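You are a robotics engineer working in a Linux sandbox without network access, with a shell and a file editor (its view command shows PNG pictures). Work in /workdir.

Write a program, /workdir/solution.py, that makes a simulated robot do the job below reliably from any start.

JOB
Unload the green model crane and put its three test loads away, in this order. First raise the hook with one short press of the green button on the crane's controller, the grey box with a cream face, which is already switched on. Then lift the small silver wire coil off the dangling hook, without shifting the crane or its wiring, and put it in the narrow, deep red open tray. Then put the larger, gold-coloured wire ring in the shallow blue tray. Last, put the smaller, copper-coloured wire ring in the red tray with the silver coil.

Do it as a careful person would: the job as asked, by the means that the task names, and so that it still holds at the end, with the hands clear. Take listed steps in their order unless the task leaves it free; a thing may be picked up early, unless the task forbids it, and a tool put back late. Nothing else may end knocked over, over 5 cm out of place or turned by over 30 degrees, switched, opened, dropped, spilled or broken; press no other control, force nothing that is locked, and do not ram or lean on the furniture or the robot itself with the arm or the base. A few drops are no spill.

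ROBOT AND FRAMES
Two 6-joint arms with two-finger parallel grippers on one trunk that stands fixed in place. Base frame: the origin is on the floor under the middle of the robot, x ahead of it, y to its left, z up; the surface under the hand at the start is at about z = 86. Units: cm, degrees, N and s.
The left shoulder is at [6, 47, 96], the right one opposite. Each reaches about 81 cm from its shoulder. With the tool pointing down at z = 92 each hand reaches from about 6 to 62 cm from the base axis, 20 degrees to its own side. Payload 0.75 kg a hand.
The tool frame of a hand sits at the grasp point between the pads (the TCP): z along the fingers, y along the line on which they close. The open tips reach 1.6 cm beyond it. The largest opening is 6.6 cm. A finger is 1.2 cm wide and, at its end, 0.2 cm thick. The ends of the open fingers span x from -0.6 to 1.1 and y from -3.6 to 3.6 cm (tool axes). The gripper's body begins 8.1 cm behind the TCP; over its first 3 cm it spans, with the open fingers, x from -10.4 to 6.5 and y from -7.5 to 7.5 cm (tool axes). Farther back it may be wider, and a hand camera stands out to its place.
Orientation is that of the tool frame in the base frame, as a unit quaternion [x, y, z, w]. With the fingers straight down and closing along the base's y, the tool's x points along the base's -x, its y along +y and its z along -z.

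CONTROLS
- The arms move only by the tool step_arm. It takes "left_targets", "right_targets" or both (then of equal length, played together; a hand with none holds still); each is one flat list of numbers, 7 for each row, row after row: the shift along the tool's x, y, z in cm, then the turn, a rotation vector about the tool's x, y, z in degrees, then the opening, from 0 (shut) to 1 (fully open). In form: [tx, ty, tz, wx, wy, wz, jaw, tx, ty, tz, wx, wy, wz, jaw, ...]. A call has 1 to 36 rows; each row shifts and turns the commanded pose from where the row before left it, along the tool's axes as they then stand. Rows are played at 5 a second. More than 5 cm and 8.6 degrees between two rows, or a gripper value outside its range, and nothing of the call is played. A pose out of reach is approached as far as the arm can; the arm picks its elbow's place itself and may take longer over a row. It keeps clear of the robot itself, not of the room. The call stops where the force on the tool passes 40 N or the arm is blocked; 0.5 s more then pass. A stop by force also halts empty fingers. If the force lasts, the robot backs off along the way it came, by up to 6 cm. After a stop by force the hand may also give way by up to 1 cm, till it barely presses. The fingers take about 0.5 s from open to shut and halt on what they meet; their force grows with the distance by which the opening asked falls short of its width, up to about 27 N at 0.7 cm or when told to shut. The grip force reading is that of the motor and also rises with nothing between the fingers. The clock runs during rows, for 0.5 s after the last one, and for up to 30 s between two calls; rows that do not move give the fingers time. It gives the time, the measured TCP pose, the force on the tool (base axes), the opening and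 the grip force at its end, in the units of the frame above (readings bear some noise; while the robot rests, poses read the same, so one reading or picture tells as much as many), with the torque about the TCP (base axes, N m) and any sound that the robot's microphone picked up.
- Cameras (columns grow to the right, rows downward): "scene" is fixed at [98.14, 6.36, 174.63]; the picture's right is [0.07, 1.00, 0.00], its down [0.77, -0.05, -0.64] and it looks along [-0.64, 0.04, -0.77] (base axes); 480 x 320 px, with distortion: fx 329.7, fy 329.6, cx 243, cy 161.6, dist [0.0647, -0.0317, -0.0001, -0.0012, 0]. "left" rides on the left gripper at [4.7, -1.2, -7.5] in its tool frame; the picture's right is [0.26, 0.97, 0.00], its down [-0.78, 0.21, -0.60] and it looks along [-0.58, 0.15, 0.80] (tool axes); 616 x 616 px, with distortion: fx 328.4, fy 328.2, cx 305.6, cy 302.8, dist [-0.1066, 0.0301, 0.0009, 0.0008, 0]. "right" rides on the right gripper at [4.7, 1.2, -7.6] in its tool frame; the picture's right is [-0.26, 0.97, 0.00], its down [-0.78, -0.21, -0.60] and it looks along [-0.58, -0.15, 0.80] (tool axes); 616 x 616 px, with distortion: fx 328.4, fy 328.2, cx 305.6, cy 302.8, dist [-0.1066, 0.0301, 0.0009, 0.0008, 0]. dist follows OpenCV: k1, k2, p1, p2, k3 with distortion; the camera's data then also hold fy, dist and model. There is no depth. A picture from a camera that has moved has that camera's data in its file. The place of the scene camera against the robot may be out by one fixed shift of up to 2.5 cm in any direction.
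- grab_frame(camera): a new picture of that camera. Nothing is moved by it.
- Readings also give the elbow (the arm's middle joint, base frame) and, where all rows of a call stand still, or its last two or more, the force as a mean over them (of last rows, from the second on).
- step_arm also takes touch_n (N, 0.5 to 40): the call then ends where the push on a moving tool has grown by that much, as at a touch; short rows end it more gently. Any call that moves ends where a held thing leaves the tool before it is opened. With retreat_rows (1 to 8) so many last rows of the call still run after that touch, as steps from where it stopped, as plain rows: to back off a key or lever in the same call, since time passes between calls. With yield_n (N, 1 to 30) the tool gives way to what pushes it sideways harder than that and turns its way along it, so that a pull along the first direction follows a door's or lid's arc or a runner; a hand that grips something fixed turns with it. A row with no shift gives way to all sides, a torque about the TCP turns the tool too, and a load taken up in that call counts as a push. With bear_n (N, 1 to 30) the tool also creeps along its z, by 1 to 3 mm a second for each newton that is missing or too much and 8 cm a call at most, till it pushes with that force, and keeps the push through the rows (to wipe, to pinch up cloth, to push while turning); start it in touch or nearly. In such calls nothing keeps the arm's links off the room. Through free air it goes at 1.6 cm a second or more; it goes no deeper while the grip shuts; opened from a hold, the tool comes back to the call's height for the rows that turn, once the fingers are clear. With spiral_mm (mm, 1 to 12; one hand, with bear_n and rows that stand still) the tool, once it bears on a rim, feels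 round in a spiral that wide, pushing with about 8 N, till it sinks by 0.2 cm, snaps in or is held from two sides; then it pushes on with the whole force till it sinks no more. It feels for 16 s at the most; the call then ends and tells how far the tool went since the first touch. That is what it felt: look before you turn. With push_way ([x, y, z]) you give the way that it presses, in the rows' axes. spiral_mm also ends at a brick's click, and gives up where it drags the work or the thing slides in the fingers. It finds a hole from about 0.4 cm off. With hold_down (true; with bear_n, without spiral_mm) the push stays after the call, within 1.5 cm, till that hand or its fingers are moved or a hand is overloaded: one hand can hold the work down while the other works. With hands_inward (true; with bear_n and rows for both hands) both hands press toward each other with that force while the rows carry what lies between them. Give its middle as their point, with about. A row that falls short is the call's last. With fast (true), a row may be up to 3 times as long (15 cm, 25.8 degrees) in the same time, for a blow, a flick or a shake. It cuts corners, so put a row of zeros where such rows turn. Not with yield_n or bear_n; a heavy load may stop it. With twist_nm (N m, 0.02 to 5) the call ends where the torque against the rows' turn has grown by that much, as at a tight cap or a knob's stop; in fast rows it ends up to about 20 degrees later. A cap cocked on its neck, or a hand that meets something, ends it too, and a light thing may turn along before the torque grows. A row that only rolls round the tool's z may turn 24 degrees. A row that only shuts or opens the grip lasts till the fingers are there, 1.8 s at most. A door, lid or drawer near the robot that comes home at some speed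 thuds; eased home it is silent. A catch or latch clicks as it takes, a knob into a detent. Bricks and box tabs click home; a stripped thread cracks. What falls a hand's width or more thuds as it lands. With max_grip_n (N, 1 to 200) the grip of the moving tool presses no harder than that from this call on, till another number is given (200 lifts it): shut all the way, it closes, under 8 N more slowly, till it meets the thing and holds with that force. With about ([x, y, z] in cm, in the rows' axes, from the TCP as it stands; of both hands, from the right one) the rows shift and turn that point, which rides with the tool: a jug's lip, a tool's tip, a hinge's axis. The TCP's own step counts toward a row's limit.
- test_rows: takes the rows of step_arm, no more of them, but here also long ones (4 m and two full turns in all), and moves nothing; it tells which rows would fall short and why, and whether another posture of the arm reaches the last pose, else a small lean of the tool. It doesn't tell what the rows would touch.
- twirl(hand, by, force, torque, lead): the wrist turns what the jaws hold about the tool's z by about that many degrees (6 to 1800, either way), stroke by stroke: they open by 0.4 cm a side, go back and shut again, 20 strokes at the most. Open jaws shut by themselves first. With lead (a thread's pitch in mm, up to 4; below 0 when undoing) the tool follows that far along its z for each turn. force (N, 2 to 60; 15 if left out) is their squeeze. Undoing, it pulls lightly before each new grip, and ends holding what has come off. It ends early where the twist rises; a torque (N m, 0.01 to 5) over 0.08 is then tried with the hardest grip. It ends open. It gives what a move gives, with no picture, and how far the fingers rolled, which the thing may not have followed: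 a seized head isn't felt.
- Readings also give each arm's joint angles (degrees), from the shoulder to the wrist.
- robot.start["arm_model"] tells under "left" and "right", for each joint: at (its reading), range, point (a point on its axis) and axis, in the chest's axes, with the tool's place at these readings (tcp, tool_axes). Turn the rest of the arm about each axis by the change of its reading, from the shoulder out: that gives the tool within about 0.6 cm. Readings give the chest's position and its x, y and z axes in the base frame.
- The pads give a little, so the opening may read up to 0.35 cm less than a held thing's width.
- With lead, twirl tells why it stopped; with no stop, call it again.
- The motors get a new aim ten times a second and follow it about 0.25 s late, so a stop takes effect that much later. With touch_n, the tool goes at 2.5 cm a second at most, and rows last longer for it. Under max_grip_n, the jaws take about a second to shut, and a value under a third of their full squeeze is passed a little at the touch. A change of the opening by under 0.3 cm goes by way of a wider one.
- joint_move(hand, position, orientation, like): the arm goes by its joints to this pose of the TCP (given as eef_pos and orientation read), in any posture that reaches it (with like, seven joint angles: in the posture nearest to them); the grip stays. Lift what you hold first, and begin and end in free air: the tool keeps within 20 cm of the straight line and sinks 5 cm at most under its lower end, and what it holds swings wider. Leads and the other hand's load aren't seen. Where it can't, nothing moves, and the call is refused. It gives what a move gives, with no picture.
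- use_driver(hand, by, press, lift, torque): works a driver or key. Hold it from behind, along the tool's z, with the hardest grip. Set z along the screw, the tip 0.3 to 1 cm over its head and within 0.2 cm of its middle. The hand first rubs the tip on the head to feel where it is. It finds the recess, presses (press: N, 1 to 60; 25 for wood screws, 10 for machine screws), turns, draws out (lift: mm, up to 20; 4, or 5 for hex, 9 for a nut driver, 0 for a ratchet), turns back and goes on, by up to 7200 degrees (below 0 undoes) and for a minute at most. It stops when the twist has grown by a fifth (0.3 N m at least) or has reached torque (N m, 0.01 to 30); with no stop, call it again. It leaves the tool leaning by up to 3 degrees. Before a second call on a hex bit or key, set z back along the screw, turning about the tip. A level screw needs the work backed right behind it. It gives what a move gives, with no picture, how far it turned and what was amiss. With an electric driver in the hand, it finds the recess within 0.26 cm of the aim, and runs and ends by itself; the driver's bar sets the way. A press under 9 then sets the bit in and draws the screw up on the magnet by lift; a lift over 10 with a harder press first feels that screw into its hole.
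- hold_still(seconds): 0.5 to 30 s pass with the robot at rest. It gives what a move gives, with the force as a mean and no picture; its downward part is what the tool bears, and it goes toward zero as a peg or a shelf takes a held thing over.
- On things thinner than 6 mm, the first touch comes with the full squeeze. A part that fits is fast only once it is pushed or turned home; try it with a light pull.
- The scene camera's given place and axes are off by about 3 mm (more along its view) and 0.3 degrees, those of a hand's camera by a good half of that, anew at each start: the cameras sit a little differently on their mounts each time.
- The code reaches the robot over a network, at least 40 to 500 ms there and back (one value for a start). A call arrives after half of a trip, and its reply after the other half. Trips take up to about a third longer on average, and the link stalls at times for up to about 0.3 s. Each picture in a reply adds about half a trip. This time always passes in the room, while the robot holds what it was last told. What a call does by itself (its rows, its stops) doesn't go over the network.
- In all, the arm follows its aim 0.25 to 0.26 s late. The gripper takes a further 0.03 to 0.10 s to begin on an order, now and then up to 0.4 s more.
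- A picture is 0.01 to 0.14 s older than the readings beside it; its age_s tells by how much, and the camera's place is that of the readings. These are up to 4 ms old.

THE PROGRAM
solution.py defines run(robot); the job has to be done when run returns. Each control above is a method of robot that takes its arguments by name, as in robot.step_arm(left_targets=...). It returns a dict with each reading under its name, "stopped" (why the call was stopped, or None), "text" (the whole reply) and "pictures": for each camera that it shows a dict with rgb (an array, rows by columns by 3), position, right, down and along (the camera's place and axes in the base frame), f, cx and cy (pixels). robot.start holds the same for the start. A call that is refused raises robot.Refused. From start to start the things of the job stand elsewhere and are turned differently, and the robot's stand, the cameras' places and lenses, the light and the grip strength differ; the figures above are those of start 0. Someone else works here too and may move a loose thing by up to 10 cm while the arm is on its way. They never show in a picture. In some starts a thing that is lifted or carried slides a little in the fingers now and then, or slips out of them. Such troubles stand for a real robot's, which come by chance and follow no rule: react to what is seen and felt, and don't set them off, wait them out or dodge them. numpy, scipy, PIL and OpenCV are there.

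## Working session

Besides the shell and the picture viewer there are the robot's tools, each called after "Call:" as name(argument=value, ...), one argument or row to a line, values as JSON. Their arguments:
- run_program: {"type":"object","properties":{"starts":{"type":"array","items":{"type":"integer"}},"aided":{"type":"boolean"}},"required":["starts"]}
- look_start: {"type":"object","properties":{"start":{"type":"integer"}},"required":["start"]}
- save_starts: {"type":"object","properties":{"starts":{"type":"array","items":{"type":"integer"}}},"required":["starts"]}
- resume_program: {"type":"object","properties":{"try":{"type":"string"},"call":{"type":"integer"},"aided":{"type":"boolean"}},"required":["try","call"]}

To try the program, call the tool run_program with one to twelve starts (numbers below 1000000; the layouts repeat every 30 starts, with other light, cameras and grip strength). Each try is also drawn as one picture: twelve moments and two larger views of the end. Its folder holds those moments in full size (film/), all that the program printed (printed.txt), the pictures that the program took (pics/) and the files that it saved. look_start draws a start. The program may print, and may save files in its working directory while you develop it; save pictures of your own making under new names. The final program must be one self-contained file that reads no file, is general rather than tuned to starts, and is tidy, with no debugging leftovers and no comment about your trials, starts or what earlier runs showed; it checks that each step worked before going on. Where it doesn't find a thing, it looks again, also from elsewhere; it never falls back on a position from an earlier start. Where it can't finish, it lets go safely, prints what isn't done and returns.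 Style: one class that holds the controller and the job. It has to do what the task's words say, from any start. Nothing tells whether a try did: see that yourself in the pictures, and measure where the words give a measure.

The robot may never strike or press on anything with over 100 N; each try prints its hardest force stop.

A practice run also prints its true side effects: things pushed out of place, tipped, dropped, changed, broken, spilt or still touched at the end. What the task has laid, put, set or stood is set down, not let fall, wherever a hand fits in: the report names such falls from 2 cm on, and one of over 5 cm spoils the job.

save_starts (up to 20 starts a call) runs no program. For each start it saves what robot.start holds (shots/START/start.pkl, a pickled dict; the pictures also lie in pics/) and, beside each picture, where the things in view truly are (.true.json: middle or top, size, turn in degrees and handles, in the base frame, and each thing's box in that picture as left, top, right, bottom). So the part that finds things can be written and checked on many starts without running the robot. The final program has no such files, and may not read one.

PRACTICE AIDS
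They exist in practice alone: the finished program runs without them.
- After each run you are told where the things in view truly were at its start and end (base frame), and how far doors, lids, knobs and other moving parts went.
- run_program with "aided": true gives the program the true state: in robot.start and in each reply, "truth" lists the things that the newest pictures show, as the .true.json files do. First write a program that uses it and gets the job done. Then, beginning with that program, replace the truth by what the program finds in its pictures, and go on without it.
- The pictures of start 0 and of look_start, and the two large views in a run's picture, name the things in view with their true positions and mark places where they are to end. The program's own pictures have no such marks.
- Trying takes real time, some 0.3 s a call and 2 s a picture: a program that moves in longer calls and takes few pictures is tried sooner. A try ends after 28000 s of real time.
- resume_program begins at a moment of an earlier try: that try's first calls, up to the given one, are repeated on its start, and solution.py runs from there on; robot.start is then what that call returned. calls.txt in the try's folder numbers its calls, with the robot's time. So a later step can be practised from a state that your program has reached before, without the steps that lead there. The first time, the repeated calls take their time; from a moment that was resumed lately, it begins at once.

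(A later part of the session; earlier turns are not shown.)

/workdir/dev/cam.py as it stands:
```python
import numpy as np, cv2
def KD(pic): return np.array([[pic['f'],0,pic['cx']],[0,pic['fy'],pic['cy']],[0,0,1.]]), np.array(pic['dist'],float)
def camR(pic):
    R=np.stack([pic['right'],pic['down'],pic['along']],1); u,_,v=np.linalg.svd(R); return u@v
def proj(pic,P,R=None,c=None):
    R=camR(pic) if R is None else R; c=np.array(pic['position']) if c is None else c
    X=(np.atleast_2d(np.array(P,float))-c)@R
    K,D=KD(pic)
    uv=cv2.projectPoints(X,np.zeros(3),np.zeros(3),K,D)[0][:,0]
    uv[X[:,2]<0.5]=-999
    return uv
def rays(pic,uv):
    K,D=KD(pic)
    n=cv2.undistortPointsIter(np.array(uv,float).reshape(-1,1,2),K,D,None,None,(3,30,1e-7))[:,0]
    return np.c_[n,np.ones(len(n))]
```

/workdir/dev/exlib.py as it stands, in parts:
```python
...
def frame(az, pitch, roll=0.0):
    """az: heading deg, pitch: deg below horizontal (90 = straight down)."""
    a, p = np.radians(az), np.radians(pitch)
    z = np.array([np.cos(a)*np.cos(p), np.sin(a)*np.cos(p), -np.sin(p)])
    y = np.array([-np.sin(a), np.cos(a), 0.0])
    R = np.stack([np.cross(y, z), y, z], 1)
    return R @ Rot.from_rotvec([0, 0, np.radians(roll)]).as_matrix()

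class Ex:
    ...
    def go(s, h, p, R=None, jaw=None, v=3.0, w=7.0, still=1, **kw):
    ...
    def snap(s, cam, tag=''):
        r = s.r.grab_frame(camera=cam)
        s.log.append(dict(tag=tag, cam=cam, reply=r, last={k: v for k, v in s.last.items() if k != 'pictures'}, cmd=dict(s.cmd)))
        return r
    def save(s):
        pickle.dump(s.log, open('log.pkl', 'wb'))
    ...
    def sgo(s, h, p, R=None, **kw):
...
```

View /workdir/tmp/v.png

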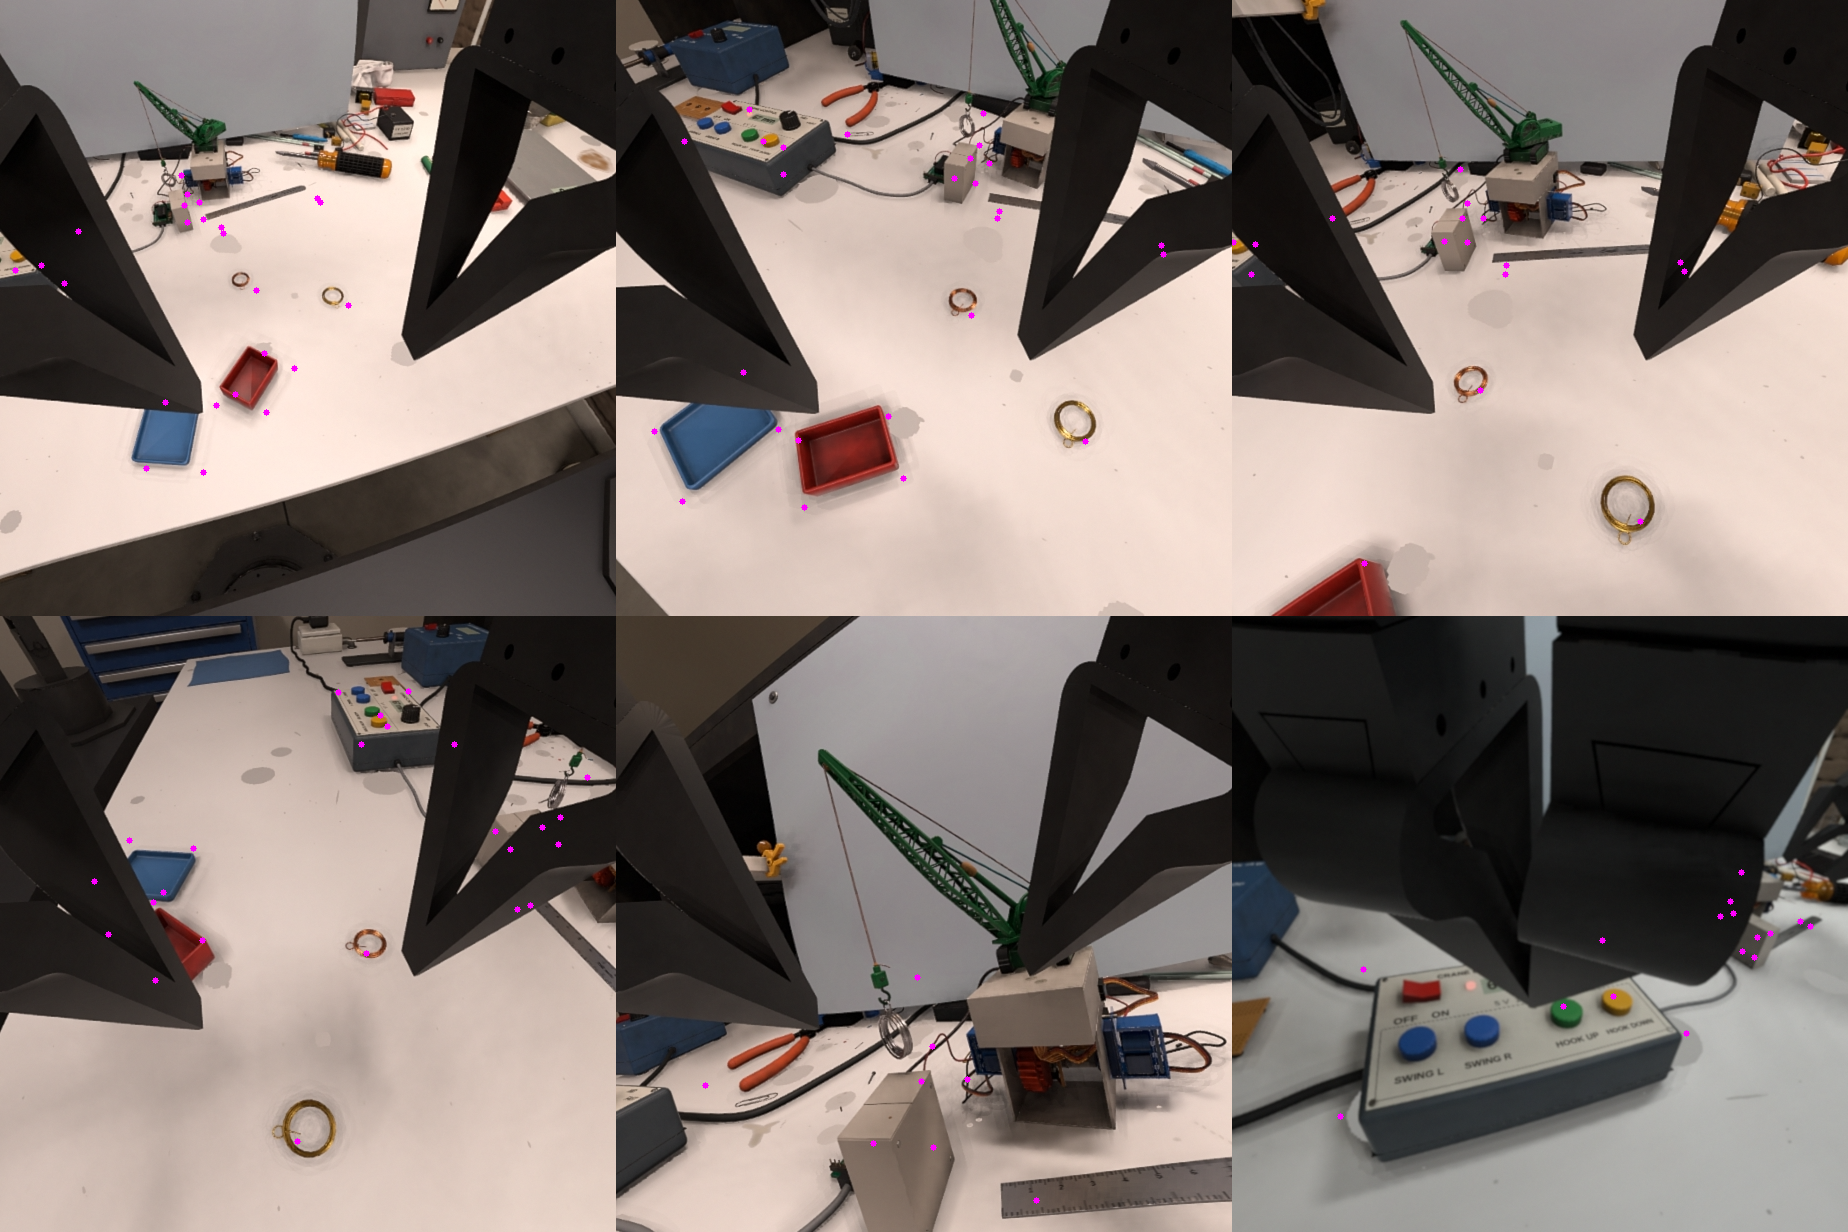

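```bash
cd /workdir; cat > dev/sfm.py <<'E'
import numpy as np, cv2, pickle
from scipy.spatial.transform import Rotation as Rot
from cam import *
def feats(pic, mask=None):
    g=cv2.cvtColor(pic['rgb'],cv2.COLOR_RGB2GRAY)
    s=cv2.SIFT_create(contrastThreshold=0.015,enable_precise_upscale=True)
    kp,d=s.detectAndCompute(g,mask)
    uv=np.array([k.pt for k in kp]); d=np.sqrt(d/d.sum(1,keepdims=True))
    return uv,rays(pic,uv)[:,:2],d.astype(np.float32)
def match(a,b):
    S=a[2]@b[2].T
    j=S.argmax(1); s1=S[np.arange(len(j)),j]; back=S.argmax(0)[j]==np.arange(len(j))
    S[np.arange(len(j)),j]=-1; s2=S.max(1)
    ok=back&(np.sqrt(np.maximum(2-2*s1,0))<0.8*np.sqrt(2-2*s2))
    i=np.nonzero(ok)[0]; j=j[ok]
    m=np.linalg.norm(a[0][i]-b[0][j],axis=1)>2.5
    return i[m],j[m]
def skew(v):
    z=np.zeros(v.shape[:-1]); return np.stack([np.stack([z,-v[...,2],v[...,1]],-1),np.stack([v[...,2],z,-v[...,0]],-1),np.stack([-v[...,1],v[...,0],z],-1)],-2)
def tri(Rs,cs,ci,pi,xy,n):
    d=np.einsum('nij,nj->ni',Rs[ci],np.c_[xy,np.ones(len(xy))]); d/=np.linalg.norm(d,axis=1)[:,None]
    M=np.eye(3)-d[:,:,None]*d[:,None,:]
    A=np.zeros((n,3,3)); b=np.zeros((n,3)); np.add.at(A,pi,M); np.add.at(b,pi,np.einsum('nij,nj->ni',M,cs[ci]))
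    return np.linalg.solve(A+1e-9*np.eye(3),b[...,None])[...,0]
def ba(Rs,cs,R0,c0,X,ci,pi,xy,wobs,Xp,Xw,scales,sp=1.0,sr=4.0):
    nc=len(Rs);n=len(X);Rs=Rs.copy();cs=cs.copy();X=X.copy()
    for sc in scales:
        Y=np.einsum('nji,nj->ni',Rs[ci],X[pi]-cs[ci]); z=np.maximum(Y[:,2],1)
        r=(Y[:,:2]/z[:,None]-xy)*328
        w=wobs/(1+(r**2).sum(1)/sc**2)/0.4**2*(Y[:,2]>1)
        D=np.zeros((len(z),2,3));D[:,0,0]=D[:,1,1]=328/z;D[:,:,2]=-328*Y[:,:2]/z[:,None]**2
        JX=D@Rs[ci].transpose(0,2,1); Jc=np.concatenate([-JX,JX@skew(X[pi]-cs[ci])],2)
        V=np.zeros((n,3,3));np.add.at(V,pi,w[:,None,None]*JX.transpose(0,2,1)@JX)
        gX=np.zeros((n,3));np.add.at(gX,pi,w[:,None]*np.einsum('nij,ni->nj',JX,r))
        V+=(Xw[:,:,None]+1e-3)*np.eye(3); gX+=Xw*(X-Xp)
        U=np.zeros((nc,6,6));np.add.at(U,ci,w[:,None,None]*Jc.transpose(0,2,1)@Jc)
        gc=np.zeros((nc,6));np.add.at(gc,ci,w[:,None]*np.einsum('nij,ni->nj',Jc,r))
        pw=np.r_[[1/sp**2]*3,[1/np.radians(sr)**2]*3]
        U+=np.diag(pw); gc+=pw*np.c_[cs-c0,Rot.from_matrix(Rs@R0.transpose(0,2,1)).as_rotvec()]
        W=np.zeros((n,nc,6,3));np.add.at(W,(pi,ci),w[:,None,None]*Jc.transpose(0,2,1)@JX);W=W.reshape(n,nc*6,3)
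        Vi=np.linalg.inv(V);WV=W@Vi
        S=-WV.transpose(1,0,2).reshape(nc*6,-1)@W.transpose(1,0,2).reshape(nc*6,-1).T
        for k in range(nc): S[6*k:6*k+6,6*k:6*k+6]+=U[k]
        dc=-np.linalg.solve(S,gc.ravel()-np.einsum('nij,nj->i',WV,gX))
        X+=-np.einsum('nij,nj->ni',Vi,gX+np.einsum('nij,i->nj',W,dc))
        dc=dc.reshape(nc,6);cs+=dc[:,:3];Rs=Rot.from_rotvec(dc[:,3:]).as_matrix()@Rs
    return Rs,cs,X,np.linalg.norm(r,axis=1),np.linalg.inv(S)
def tracks(pics,masks):
    F=[feats(p,m) for p,m in zip(pics,masks)]
    off=np.r_[0,np.cumsum([len(f[0]) for f in F])]; par=np.arange(off[-1])
    def find(a):
        while par[a]!=a: par[a]=par[par[a]]; a=par[a]
        return a
    for a in range(len(F)):
        for b in range(a):
            i,j=match(F[a],F[b])
            if len(i)<12: continue
            E,m=cv2.findEssentialMat(F[a][1][i],F[b][1][j],np.eye(3),cv2.USAC_MAGSAC,0.999,1.0/328)
            if E is None or m.sum()<12 or m.mean()<0.3: continue
            for x,y in zip(i[m[:,0]>0],j[m[:,0]>0]): par[find(off[a]+x)]=find(off[b]+y)
    root=np.array([find(a) for a in range(off[-1])]); cam=np.searchsorted(off,np.arange(off[-1]),'right')-1
    xy=np.vstack([f[1] for f in F]); ci=[];pi=[];o=[];n=0
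    order=np.argsort(root,kind='stable')
    for g in np.split(order,np.nonzero(np.diff(root[order]))[0]+1):
        if len(g)<3 or len(set(cam[g]))<len(g): continue
        ci+=list(cam[g]);pi+=[n]*len(g);o+=list(g);n+=1
    return np.array(ci),np.array(pi),xy[o],n
E
cat > dev/ex3.py <<'E'
def run(robot):
    e = Ex(robot)
    h = 'right'
    e.snap('right', 'start')
    T = {t['name']: np.array(t['centre']) for t in robot.start['truth']}
    B = T['hook up button']; off = B - [54.2, 15, 90.3]
    e.go('left', [30, 45, 110])
    L = [([33, -17, 104], 0, 90), ([33, -17, 104], 20, 90), ([33, -17, 104], 45, 90),([33, -17, 104], 45, 70), ([33, -17, 100], 45, 80),([36, -14, 97], 45, 80), ([36, -14, 100], 45, 80), ([38, -10, 97], 45, 70),([36, -16, 94], 30, 80),
         ([40, -20, 94], 30, 90), ([40, -20, 94], 0, 90), ([40, -20, 94], -25, 90), ([40, -20, 91], 10, 90), ([40, -20, 94], 60, 90), ([40, -20, 94], 90, 90), ([42, -16, 96], 60, 70), ([42, -16, 98], 35, 55), ([46, -14, 98], 15, 45),([46, -14, 98], 60, 45)]
    for p, az, pit in L:
        if e.sgo(h, p+off, frame(az, pit), still=2): e.snap(h, f'{p} {az} {pit}')
    C = np.array([62.3, -5.5, 94.5])+off
    for az, pit, d in [(60, 40, 12), (35, 40, 10), (15, 35, 9), (35,35,9),(55, 40, 9), (55, 40, 6), (55,40,9), (55,30,9)]:
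        R = frame(az, pit)
        if e.sgo(h, C - d*R[:, 2], R, still=2): e.snap(h, f'{az} {pit} {d}')
    e.save()
E
cat dev/kin.py dev/exlib.py dev/ex3.py > solution.py
```

```text
(no output)
```

Call:
run_program(
  starts=[1,31,10],
  aided=true,
)

```text
start 1: the program ran to its end; ended at 57 s after 56 calls; force stops 0; side effects: none; picture: runs/006_start1/film.png
truly, at the start (base frame, cm): hook up button middle [54.2, 15.0, 90.3], slid to -0.0 (shut 0.0, open 0.3); solder coil middle [62.3, -5.5, 91.7], turned -118.0 degrees; small red tray middle [35.0, -11.0, 87.0], turned -133.0 degrees; brass wire coil middle [42.7, -22.0, 86.2], turned -90.0 degrees; blue load tray middle [32.1, -2.8, 86.4], turned 163.0 degrees; copper wire coil middle [47.7, -12.0, 86.2], turned -90.0 degrees; blue shop towel middle [37.3, 61.3, 86.1]; crane controller plug middle [55.3, 69.0, 90.3], turned -90.0 degrees; crane controller cord middle [51.7, 50.1, 87.0]; hoist line middle [62.3, -5.5, 96.3], slid to 0.0 (shut -4.4, open 6.9); soldering iron rest middle [67.1, 54.0, 88.3], turned -90.0 degrees; crane hook middle [62.3, -5.5, 93.7], turned to -0.0 degrees (shut -100.0, open 100.0); connector box middle [60.2, -5.9, 88.0], turned -85.0 degrees; soldering iron middle [67.6, 54.0, 89.7], turned 180.0 degrees; control cable middle [56.7, 2.3, 86.3]; solder reel middle [73.0, 66.0, 87.4], turned -90.0 degrees
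truly, at the end (base frame, cm): hook up button middle [54.2, 15.0, 90.3], slid to -0.0 (shut 0.0, open 0.3); solder coil middle [62.3, -5.5, 91.7], turned -118.0 degrees; small red tray middle [35.0, -11.0, 87.0], turned -133.0 degrees; brass wire coil middle [42.7, -22.0, 86.2], turned -90.0 degrees; blue load tray middle [32.1, -2.8, 86.4], turned 163.0 degrees; copper wire coil middle [47.7, -12.0, 86.2], turned -90.0 degrees; hoist line middle [62.3, -5.5, 97.7], slid to 0.0 (shut -3.0, open 4.6); hoist line middle [62.3, -5.5, 96.3], slid to 0.0 (shut -4.4, open 6.9); hoist line middle [62.3, -5.5, 99.1], slid to 0.0 (shut -1.5, open 2.4); hoist line middle [62.3, -5.5, 100.5], turned to -0.0 degrees (shut -80.0, open 80.0); crane hook middle [62.3, -5.5, 93.7], turned to -0.0 degrees (shut -100.0, open 100.0); crane boom middle [67.0, -10.4, 95.2], turned to -0.0 degrees (shut 0.0, open 360.0); model crane middle [66.4, -12.0, 89.8], turned -90.0 degrees; connector box middle [60.2, -5.9, 88.0], turned -85.0 degrees; winch drum middle [66.0, -11.6, 88.0], turned to 0.0 degrees (shut -587.0, open 928.0); slewing gear middle [66.2, -10.0, 88.1], turned to -0.0 degrees (shut 0.0, open 360.0)
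truly, parts that move: hook up button slides from 0 (shut) to 3 (open) mm: -0 at the start, -0 to -0 on the way, -0 at the end; hoist line slides from -44 (shut) to 69 (open) mm: 0 at the start, 0 to 0 on the way, 0 at the end; crane hook turns from -100 (shut) to 100 (open) degrees: -0 at the start, -0 to -0 on the way, -0 at the end; swing left button slides from 0 (shut) to 3 (open) mm: -0 at the start, -0 to -0 on the way, -0 at the end; swing right button slides from 0 (shut) to 3 (open) mm: -0 at the start, -0 to -0 on the way, -0 at the end; crane power switch turns from -12 (shut) to 12 (open) degrees: 12 at the start, 12 to 12 on the way, 12 at the end; crane boom turns from 0 (shut) to 360 (open) degrees: -0 at the start, -0 to -0 on the way, -0 at the end; hoist line turns from -80 (shut) to 80 (open) degrees: -0 at the start, -0 to -0 on the way, -0 at the end
44  0.44 -0.23  0.31] q [ 38.4  17.6  89.5  -0.   72.9 -51.6]
go right [ 42. -16.  96.] err [ 0.04 -0.05 -1.18] [-0.8   1.48 -0.17] F [15.5, 10.6, 0.0] w 6.61 t 34.7 None []
     qerr [-0.16  1.58 -0.19  0.24  0.39 -0.07] q [ 37.6  13.   94.7   9.3  54.1 -26.7]
go right [ 42. -16.  98.] err [ 0.11  0.01 -1.03] [-0.76  1.5  -0.06] F [11.9, 9.8, -1.4] w 6.61 t 37.0 None []
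     qerr [-0.31  1.46 -0.45  1.02  0.47 -0.85] q [ 42.5   4.4 107.2  -7.7  33.8  12.5]
go right [ 46. -14.  98.] err [-0.15 -0.19  0.24] [ 0.32  0.09 -0.18] F [-9.4, -11.6, -1.0] w 6.61 t 39.0 None []
     qerr [-0.04 -0.6   0.47  0.15  0.02  0.17] q [ 48.   11.8 101.8 -43.1  34.3  62.4]
go right [ 46. -14.  98.] err [-0.32 -0.03  0.09] [ 0.22  0.05 -0.03] F [-11.9, -5.5, -2.3] w 6.61 t 41.7 None []
     qerr [ 0.2  -0.56  0.65  0.16 -0.22  0.13] q [ 32.2  11.  103.   40.   30.8 -56.3]
go right [ 57.7  -13.46 102.21] err [-0.38 -0.05  0.14] [0.29 0.17 0.  ] F [-18.7, -6.7, -4.1] w 6.61 t 43.9 None []
     qerr [ 0.1  -0.82  1.28  0.7  -0.32 -0.4 ] q [ 24.7  27.   72.5  39.8  43.7 -55.6]
go right [ 56.02  -9.89 100.93] err [ 0.26 -0.01 -1.64] [-0.89  1.7  -0.08] F [16.5, 11.5, 1.5] w 6.61 t 46.0 None []
     qerr [-0.25  1.73 -0.57  0.71  0.73 -0.51] q [37.  24.5 79.2 -3.5 26.5  4.4]
go right [55.18 -7.41 99.66] err [-0.12 -0.14  0.18] [0.01 0.37 0.06] F [-12.6, -14.4, -1.5] w 6.61 t 47.9 None []
     qerr [-0.13 -0.45  0.25  0.91 -0.04 -0.85] q [ 46.6  29.   76.9 -49.9  34.1  64. ]
go right [56.26 -9.73 99.66] err [ 0.06  0.36 -2.  ] [-0.8   1.67  0.04] F [15.8, 15.8, -1.5] w 6.61 t 49.7 None []
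     qerr [ 0.22  2.13 -0.54 -0.01  0.35  0.5 ] q [37.1 24.5 84.4 -6.1 16.2  7. ]
go right [ 58.35 -11.15 100.29] err [-0.31  0.14  0.04] [ 0.21  0.27 -0.18] F [-18.8, -7.5, -3.0] w 6.61 t 51.6 None []
     qerr [ 0.27 -0.4   0.58 -0.01 -0.21  0.59] q [ 28.1  29.7  71.8  35.   37.1 -47.3]
go right [59.66 -9.27 98.36] err [-0.26 -0.08  0.04] [ 0.19  0.55 -0.14] F [-17.4, -11.7, -1.6] w 6.61 t 53.2 None []
     qerr [ 0.01 -0.52  0.65  0.05  0.19  0.48] q [ 29.3  35.   66.4  33.9  36.5 -45.7]
go right [ 58.35 -11.15 100.29] err [ 0.07  0.27 -2.05] [-0.55  1.73 -0.18] F [21.0, 12.2, -1.9] w 6.61 t 54.9 None []
     qerr [ 0.27  2.   -0.12  0.09 -0.21  0.49] q [ 28.1  29.7  71.8  35.   37.1 -47.3]
go right [ 57.83 -11.88  99.  ] err [-0.02  0.47 -1.93] [-0.54  2.01  0.48] F [18.8, 10.3, -4.2] w 6.61 t 56.5 None []
     qerr [ 0.37  2.11 -0.57 -0.22  0.37  0.6 ] q [ 26.5  27.1  84.5  65.7  26.9 -78.4]

start 31: the program ran to its end; ended at 54 s after 56 calls; force stops 0; side effects: none; picture: runs/006_start31/film.png
truly, at the start (base frame, cm): hook up button middle [54.2, 15.0, 90.3], slid to -0.0 (shut 0.0, open 0.3); solder coil middle [62.3, -5.5, 91.7], turned -118.0 degrees; small red tray middle [35.0, -11.0, 87.0], turned -133.0 degrees; brass wire coil middle [42.7, -22.0, 86.2], turned -90.0 degrees; blue load tray middle [32.1, -2.8, 86.4], turned 163.0 degrees; copper wire coil middle [47.7, -12.0, 86.2], turned -90.0 degrees; blue shop towel middle [37.3, 61.3, 86.1]; crane controller plug middle [55.3, 69.0, 90.3], turned -90.0 degrees; crane controller cord middle [51.7, 50.1, 87.0]; hoist line middle [62.3, -5.5, 96.3], slid to 0.0 (shut -4.4, open 6.9); crane hook middle [62.3, -5.5, 93.7], turned to -0.0 degrees (shut -100.0, open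 100.0); connector box middle [60.2, -5.9, 88.0], turned -85.0 degrees; crane boom middle [67.0, -10.4, 95.2], turned to -0.0 degrees (shut 0.0, open 360.0); soldering iron rest middle [67.1, 54.0, 88.3], turned -90.0 degrees; steel rule middle [62.3, -16.7, 86.0], turned -77.0 degrees; control cable middle [56.7, 2.3, 86.3]
truly, at the end (base frame, cm): hook up button middle [54.2, 15.0, 90.3], slid to -0.0 (shut 0.0, open 0.3); solder coil middle [62.3, -5.5, 91.7], turned -118.0 degrees; small red tray middle [35.0, -11.0, 87.0], turned -133.0 degrees; blue load tray middle [32.1, -2.8, 86.4], turned 163.0 degrees; copper wire coil middle [47.7, -12.0, 86.2], turned -90.0 degrees; hoist line middle [62.3, -5.5, 97.7], slid to 0.0 (shut -3.0, open 4.6); hoist line middle [62.3, -5.5, 96.3], slid to 0.0 (shut -4.4, open 6.9); hoist line middle [62.3, -5.5, 99.1], slid to 0.0 (shut -1.5, open 2.4); hoist line middle [62.3, -5.5, 100.5], turned to -0.0 degrees (shut -80.0, open 80.0); crane hook middle [62.3, -5.5, 93.7], turned to -0.0 degrees (shut -100.0, open 100.0); crane boom middle [67.0, -10.4, 95.2], turned to -0.0 degrees (shut 0.0, open 360.0); model crane middle [66.4, -12.0, 89.8], turned -90.0 degrees; connector box middle [60.2, -5.9, 88.0], turned -85.0 degrees; winch drum middle [66.0, -11.6, 88.0], turned to 0.0 degrees (shut -587.0, open 928.0); slewing gear middle [66.2, -10.0, 88.1], turned to -0.0 degrees (shut 0.0, open 360.0); dark red supply wire middle [64.9, -5.6, 88.7]
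truly, parts that move: hook up button slides from 0 (shut) to 3 (open) mm: -0 at the start, -0 to -0 on the way, -0 at the end; hoist line slides from -44 (shut) to 69 (open) mm: 0 at the start, 0 to 0 on the way, 0 at the end; crane hook turns from -100 (shut) to 100 (open) degrees: -0 at the start, -0 to -0 on the way, -0 at the end; crane boom turns from 0 (shut) to 360 (open) degrees: -0 at the start, -0 to -0 on the way, -0 at the end; swing left button slides from 0 (shut) to 3 (open) mm: -0 at the start, -0 to -0 on the way, -0 at the end; hoist line turns from -80 (shut) to 80 (open) degrees: -0 at the start, -0 to -0 on the way, -0 at the end; hoist line slides from -15 (shut) to 24 (open) mm: 0 at the start, 0 to 0 on the way, 0 at the end; hoist line slides from -30 (shut) to 46 (open) mm: 0 at the start, 0 to 0 on the way, 0 at the end
5  1.24  0.14  0.13 -0.    0.18] q [ 38.5  17.6  89.6  -0.   72.9 -51.6]
go right [ 42. -16.  96.] err [ 0.16 -0.07 -0.99] [-0.71  1.25  0.06] F [14.5, 10.7, 0.3] w 6.6 t 32.8 None []
     qerr [-0.28  1.55 -0.57  0.25  0.43 -0.3 ] q [ 37.6  13.   94.8   9.3  54.1 -26.7]
go right [ 42. -16.  98.] err [ 0.15 -0.01 -0.92] [-0.75  1.35  0.07] F [12.2, 10.3, 0.0] w 6.6 t 34.9 None []
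     qerr [-0.34  1.41 -0.61  0.95  0.58 -0.9 ] q [ 42.5   4.4 107.3  -7.8  33.8  12.6]
go right [ 46. -14.  98.] err [-0.02 -0.22  0.4 ] [0.5  0.   0.01] F [-8.4, -12.0, -1.2] w 6.6 t 36.9 None []
     qerr [-0.27 -0.65  0.21  0.77 -0.09 -0.77] q [ 48.1  11.8 101.9 -43.2  34.3  62.5]
go right [ 46. -14.  98.] err [-0.29 -0.03  0.21] [-0.04 -0.22 -0.07] F [-13.8, -6.0, -1.1] w 6.6 t 39.4 None []
     qerr [ 0.28 -0.6   0.48 -0.24 -0.19  0.31] q [ 32.2  10.9 103.1  40.   30.8 -56.3]
go right [ 57.7  -13.46 102.21] err [-0.36  0.08  0.33] [-0.05  0.04  0.27] F [-18.0, -6.7, -3.6] w 6.6 t 41.6 None []
     qerr [ 0.18 -0.64  0.36 -0.23  0.23  0.32] q [ 24.7  26.9  72.6  39.8  43.7 -55.6]
go right [ 56.02  -9.89 100.93] err [ 0.19 -0.08 -1.89] [-1.05  1.54  0.05] F [12.8, 8.8, -2.0] w 6.6 t 43.5 None []
     qerr [-0.27  1.79 -0.15  0.74  0.26 -0.77] q [37.1 24.4 79.3 -3.5 26.4  4.5]
go right [55.18 -7.41 99.66] err [-0.13 -0.25  0.19] [ 0.35  0.16 -0.04] F [-11.0, -15.4, 0.1] w 6.6 t 45.3 None []
     qerr [-0.15 -0.59  0.67 -0.05 -0.23  0.29] q [ 46.7  29.   76.9 -49.9  34.1  64. ]
go right [56.26 -9.73 99.66] err [ 0.02  0.26 -2.01] [-1.31  1.78 -0.06] F [15.9, 14.2, -1.5] w 6.6 t 47.0 None []
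     qerr [ 0.3   2.08 -0.62 -0.34  0.79  0.52] q [37.1 24.4 84.5 -6.2 16.2  7.1]
go right [ 58.35 -11.15 100.29] err [-0.2   0.05  0.21] [-0.02  0.15 -0.18] F [-19.4, -7.9, -3.5] w 6.6 t 48.7 None []
     qerr [ 0.25 -0.33  0.07 -0.53  0.15  0.9 ] q [ 28.1  29.6  71.9  35.   37.1 -47.3]
go right [59.66 -9.27 98.36] err [-0.22 -0.2   0.08] [-0.09  0.52 -0.11] F [-18.1, -10.8, -0.3] w 6.6 t 50.3 None []
     qerr [-0.1  -0.54  0.43 -0.27  0.45  0.5 ] q [ 29.3  34.9  66.6  34.   36.4 -45.7]
go right [ 58.35 -11.15 100.29] err [ 0.12  0.26 -1.93] [-0.82  1.7  -0.15] F [21.1, 12.6, -0.7] w 6.6 t 51.8 None []
     qerr [ 0.25  2.07 -0.53 -0.43  0.05  0.8 ] q [ 28.1  29.6  71.9  35.   37.1 -47.3]
go right [ 57.83 -11.88  99.  ] err [-0.01  0.3  -1.86] [-0.64  2.07  0.6 ] F [18.4, 9.3, -3.2] w 6.6 t 53.4 None []
     qerr [ 0.15  2.08 -0.76 -0.77  0.81  1.05] q [ 26.5  27.   84.6  65.8  26.9 -78.4]

start 10: the program ran to its end; ended at 55 s after 56 calls; force stops 0; side effects: none; picture: runs/006_start10/film.png
truly, at the start (base frame, cm): hook up button middle [54.2, 10.0, 90.3], slid to -0.0 (shut 0.0, open 0.3); solder coil middle [62.3, -10.5, 91.7], turned -118.0 degrees; small red tray middle [35.7, 5.0, 87.0], turned -120.0 degrees; brass wire coil middle [42.7, -27.0, 86.2], turned -90.0 degrees; blue load tray middle [31.4, -9.3, 86.4], turned -20.0 degrees; copper wire coil middle [47.7, -17.0, 86.2], turned -90.0 degrees; blue shop towel middle [37.3, 56.3, 86.1]; crane controller plug middle [55.3, 64.0, 90.3], turned -90.0 degrees; crane controller cord middle [51.7, 45.1, 87.0]; hoist line middle [62.3, -10.5, 96.3], slid to 0.0 (shut -4.4, open 6.9); crane hook middle [62.3, -10.5, 93.7], turned to -0.0 degrees (shut -100.0, open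 100.0); connector box middle [60.2, -10.9, 88.0], turned -85.0 degrees; control cable middle [56.7, -2.7, 86.3]; hook down button middle [54.2, 7.0, 90.3], slid to -0.0 (shut 0.0, open 0.3); steel rule middle [62.3, -21.7, 86.0], turned -77.0 degrees; crane boom middle [67.0, -15.4, 95.2], turned to -0.0 degrees (shut 0.0, open 360.0)
truly, at the end (base frame, cm): hook up button middle [54.2, 10.0, 90.3], slid to -0.0 (shut 0.0, open 0.3); solder coil middle [62.3, -10.5, 91.7], turned -118.0 degrees; small red tray middle [35.7, 5.0, 87.0], turned -120.0 degrees; brass wire coil middle [42.7, -27.0, 86.2], turned -90.0 degrees; blue load tray middle [31.4, -9.3, 86.4], turned -20.0 degrees; copper wire coil middle [47.7, -17.0, 86.2], turned -90.0 degrees; hoist line middle [62.3, -10.5, 97.7], slid to 0.0 (shut -3.0, open 4.6); hoist line middle [62.3, -10.5, 99.1], slid to 0.0 (shut -1.5, open 2.4); hoist line middle [62.3, -10.5, 96.3], slid to 0.0 (shut -4.4, open 6.9); hoist line middle [62.3, -10.5, 100.5], turned to -0.0 degrees (shut -80.0, open 80.0); crane hook middle [62.3, -10.5, 93.7], turned to -0.0 degrees (shut -100.0, open 100.0); crane boom middle [67.0, -15.4, 95.2], turned to -0.0 degrees (shut 0.0, open 360.0); model crane middle [66.4, -17.0, 89.8], turned -90.0 degrees; connector box middle [60.2, -10.9, 88.0], turned -85.0 degrees; winch drum middle [66.0, -16.6, 88.0], turned to 0.0 degrees (shut -587.0, open 928.0); slewing gear middle [66.2, -15.1, 88.1], turned to -0.0 degrees (shut 0.0, open 360.0)
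truly, parts that move: hook up button slides from 0 (shut) to 3 (open) mm: -0 at the start, -0 to -0 on the way, -0 at the end; hoist line slides from -44 (shut) to 69 (open) mm: 0 at the start, 0 to 0 on the way, 0 at the end; crane hook turns from -100 (shut) to 100 (open) degrees: -0 at the start, -0 to -0 on the way, -0 at the end; hook down button slides from 0 (shut) to 3 (open) mm: -0 at the start, -0 to -0 on the way, -0 at the end; crane boom turns from 0 (shut) to 360 (open) degrees: -0 at the start, -0 to -0 on the way, -0 at the end; hoist line turns from -80 (shut) to 80 (open) degrees: -0 at the start, -0 to -0 on the way, -0 at the end; hoist line slides from -15 (shut) to 24 (open) mm: 0 at the start, 0 to 0 on the way, 0 at the end; hoist line slides from -30 (shut) to 46 (open) mm: 0 at the start, 0 to 0 on the way, 0 at the end
  0.08  0.19] q [ 32.9  12.4  97.2  -0.   70.4 -57.1]
go right [ 42. -21.  96.] err [ 0.05  0.01 -0.82] [-0.42  1.01  0.01] F [14.3, 7.5, 0.3] w 6.59 t 33.7 None []
     qerr [-0.19  1.16 -0.19  0.22  0.19 -0.33] q [ 31.7   7.9 101.8  11.7  53.1 -34. ]
go right [ 42. -21.  98.] err [ 0.12  0.06 -0.69] [-0.2   1.18  0.06] F [14.6, 9.2, 0.8] w 6.59 t 35.9 None []
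     qerr [-0.37  1.14 -0.32  1.37  0.32 -1.19] q [ 36.2  -1.1 114.2  -1.3  32.    2. ]
go right [ 46. -19.  98.] err [-0.18 -0.09  0.16] [ 0.4  -0.01 -0.04] F [-8.6, -10.9, -0.7] w 6.59 t 38.0 None []
     qerr [-0.05 -0.53  0.36  0.24 -0.11  0.05] q [ 42.8   5.7 110.2 -42.2  29.3  58.8]
go right [ 46. -19.  98.] err [-0.24  0.03  0.18] [ 0.05 -0.17 -0.04] F [-14.7, -4.4, -1.8] w 6.59 t 40.6 None []
     qerr [ 0.17 -0.6   0.48 -0.05 -0.21  0.16] q [ 25.6   6.8 108.8  45.9  33.7 -66.6]
go right [ 57.7  -18.46 102.21] err [-0.32  0.03  0.05] [ 0.38  0.11 -0.11] F [-20.1, -6.0, -5.1] w 6.59 t 42.8 None []
     qerr [ 0.03 -0.56  0.94  0.63 -0.3  -0.3 ] q [ 19.2  23.2  78.8  44.5  45.6 -63.6]
go right [ 56.02 -14.89 100.93] err [ 0.17  0.03 -1.77] [-0.65  1.77 -0.09] F [16.7, 9.2, -0.2] w 6.59 t 44.8 None []
     qerr [-0.12  1.82 -0.28  0.48  0.26 -0.14] q [31.9 19.1 87.7  5.9 23.4 -7.5]
go right [ 55.18 -12.41  99.66] err [-0.19 -0.11  0.11] [0.3  0.15 0.06] F [-11.9, -14.0, -0.7] w 6.59 t 46.6 None []
     qerr [-0.01 -0.45  0.5   0.29 -0.18  0.01] q [ 42.3  22.5  87.7 -52.5  28.3  65.4]
go right [ 56.26 -14.73  99.66] err [ 0.06  0.34 -1.72] [-0.59  1.85  0.31] F [17.5, 11.4, -1.0] w 6.59 t 48.5 None []
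     qerr [ 0.13  1.94 -0.7   1.26  0.64 -1.01] q [ 31.9  19.4  92.6  11.1  13.4 -12.7]
go right [ 58.35 -16.15 100.29] err [-0.3   0.1   0.13] [0.22 0.17 0.23] F [-20.0, -6.7, -3.7] w 6.59 t 50.4 None []
     qerr [ 0.06 -0.4   0.49  0.38  0.08 -0.23] q [ 22.8  25.3  79.1  41.4  38.  -56.9]
go right [ 59.66 -14.27  98.36] err [-0.23 -0.09  0.04] [0.03 0.53 0.2 ] F [-17.7, -8.9, -1.5] w 6.59 t 52.0 None []
     qerr [-0.16 -0.3   0.24  0.3   0.6  -0.14] q [ 24.3  30.2  74.8  40.9  36.7 -55.8]
go right [ 58.35 -16.15 100.29] err [ 0.23  0.3  -1.83] [-0.45  1.55  0.12] F [20.9, 10.0, -1.6] w 6.59 t 53.6 None []
     qerr [ 0.06  2.2  -0.71  0.08  0.08  0.07] q [ 22.8  25.3  79.1  41.4  38.  -56.9]
go right [ 57.83 -16.88  99.  ] err [ 0.16  0.28 -1.62] [-0.07  1.8   0.08] F [20.4, 7.4, -3.6] w 6.59 t 55.2 None []
     qerr [ 0.03  2.03 -0.65  0.07  0.4   0.35] q [ 20.9  23.5  90.5  71.   30.9 -87. ]
```

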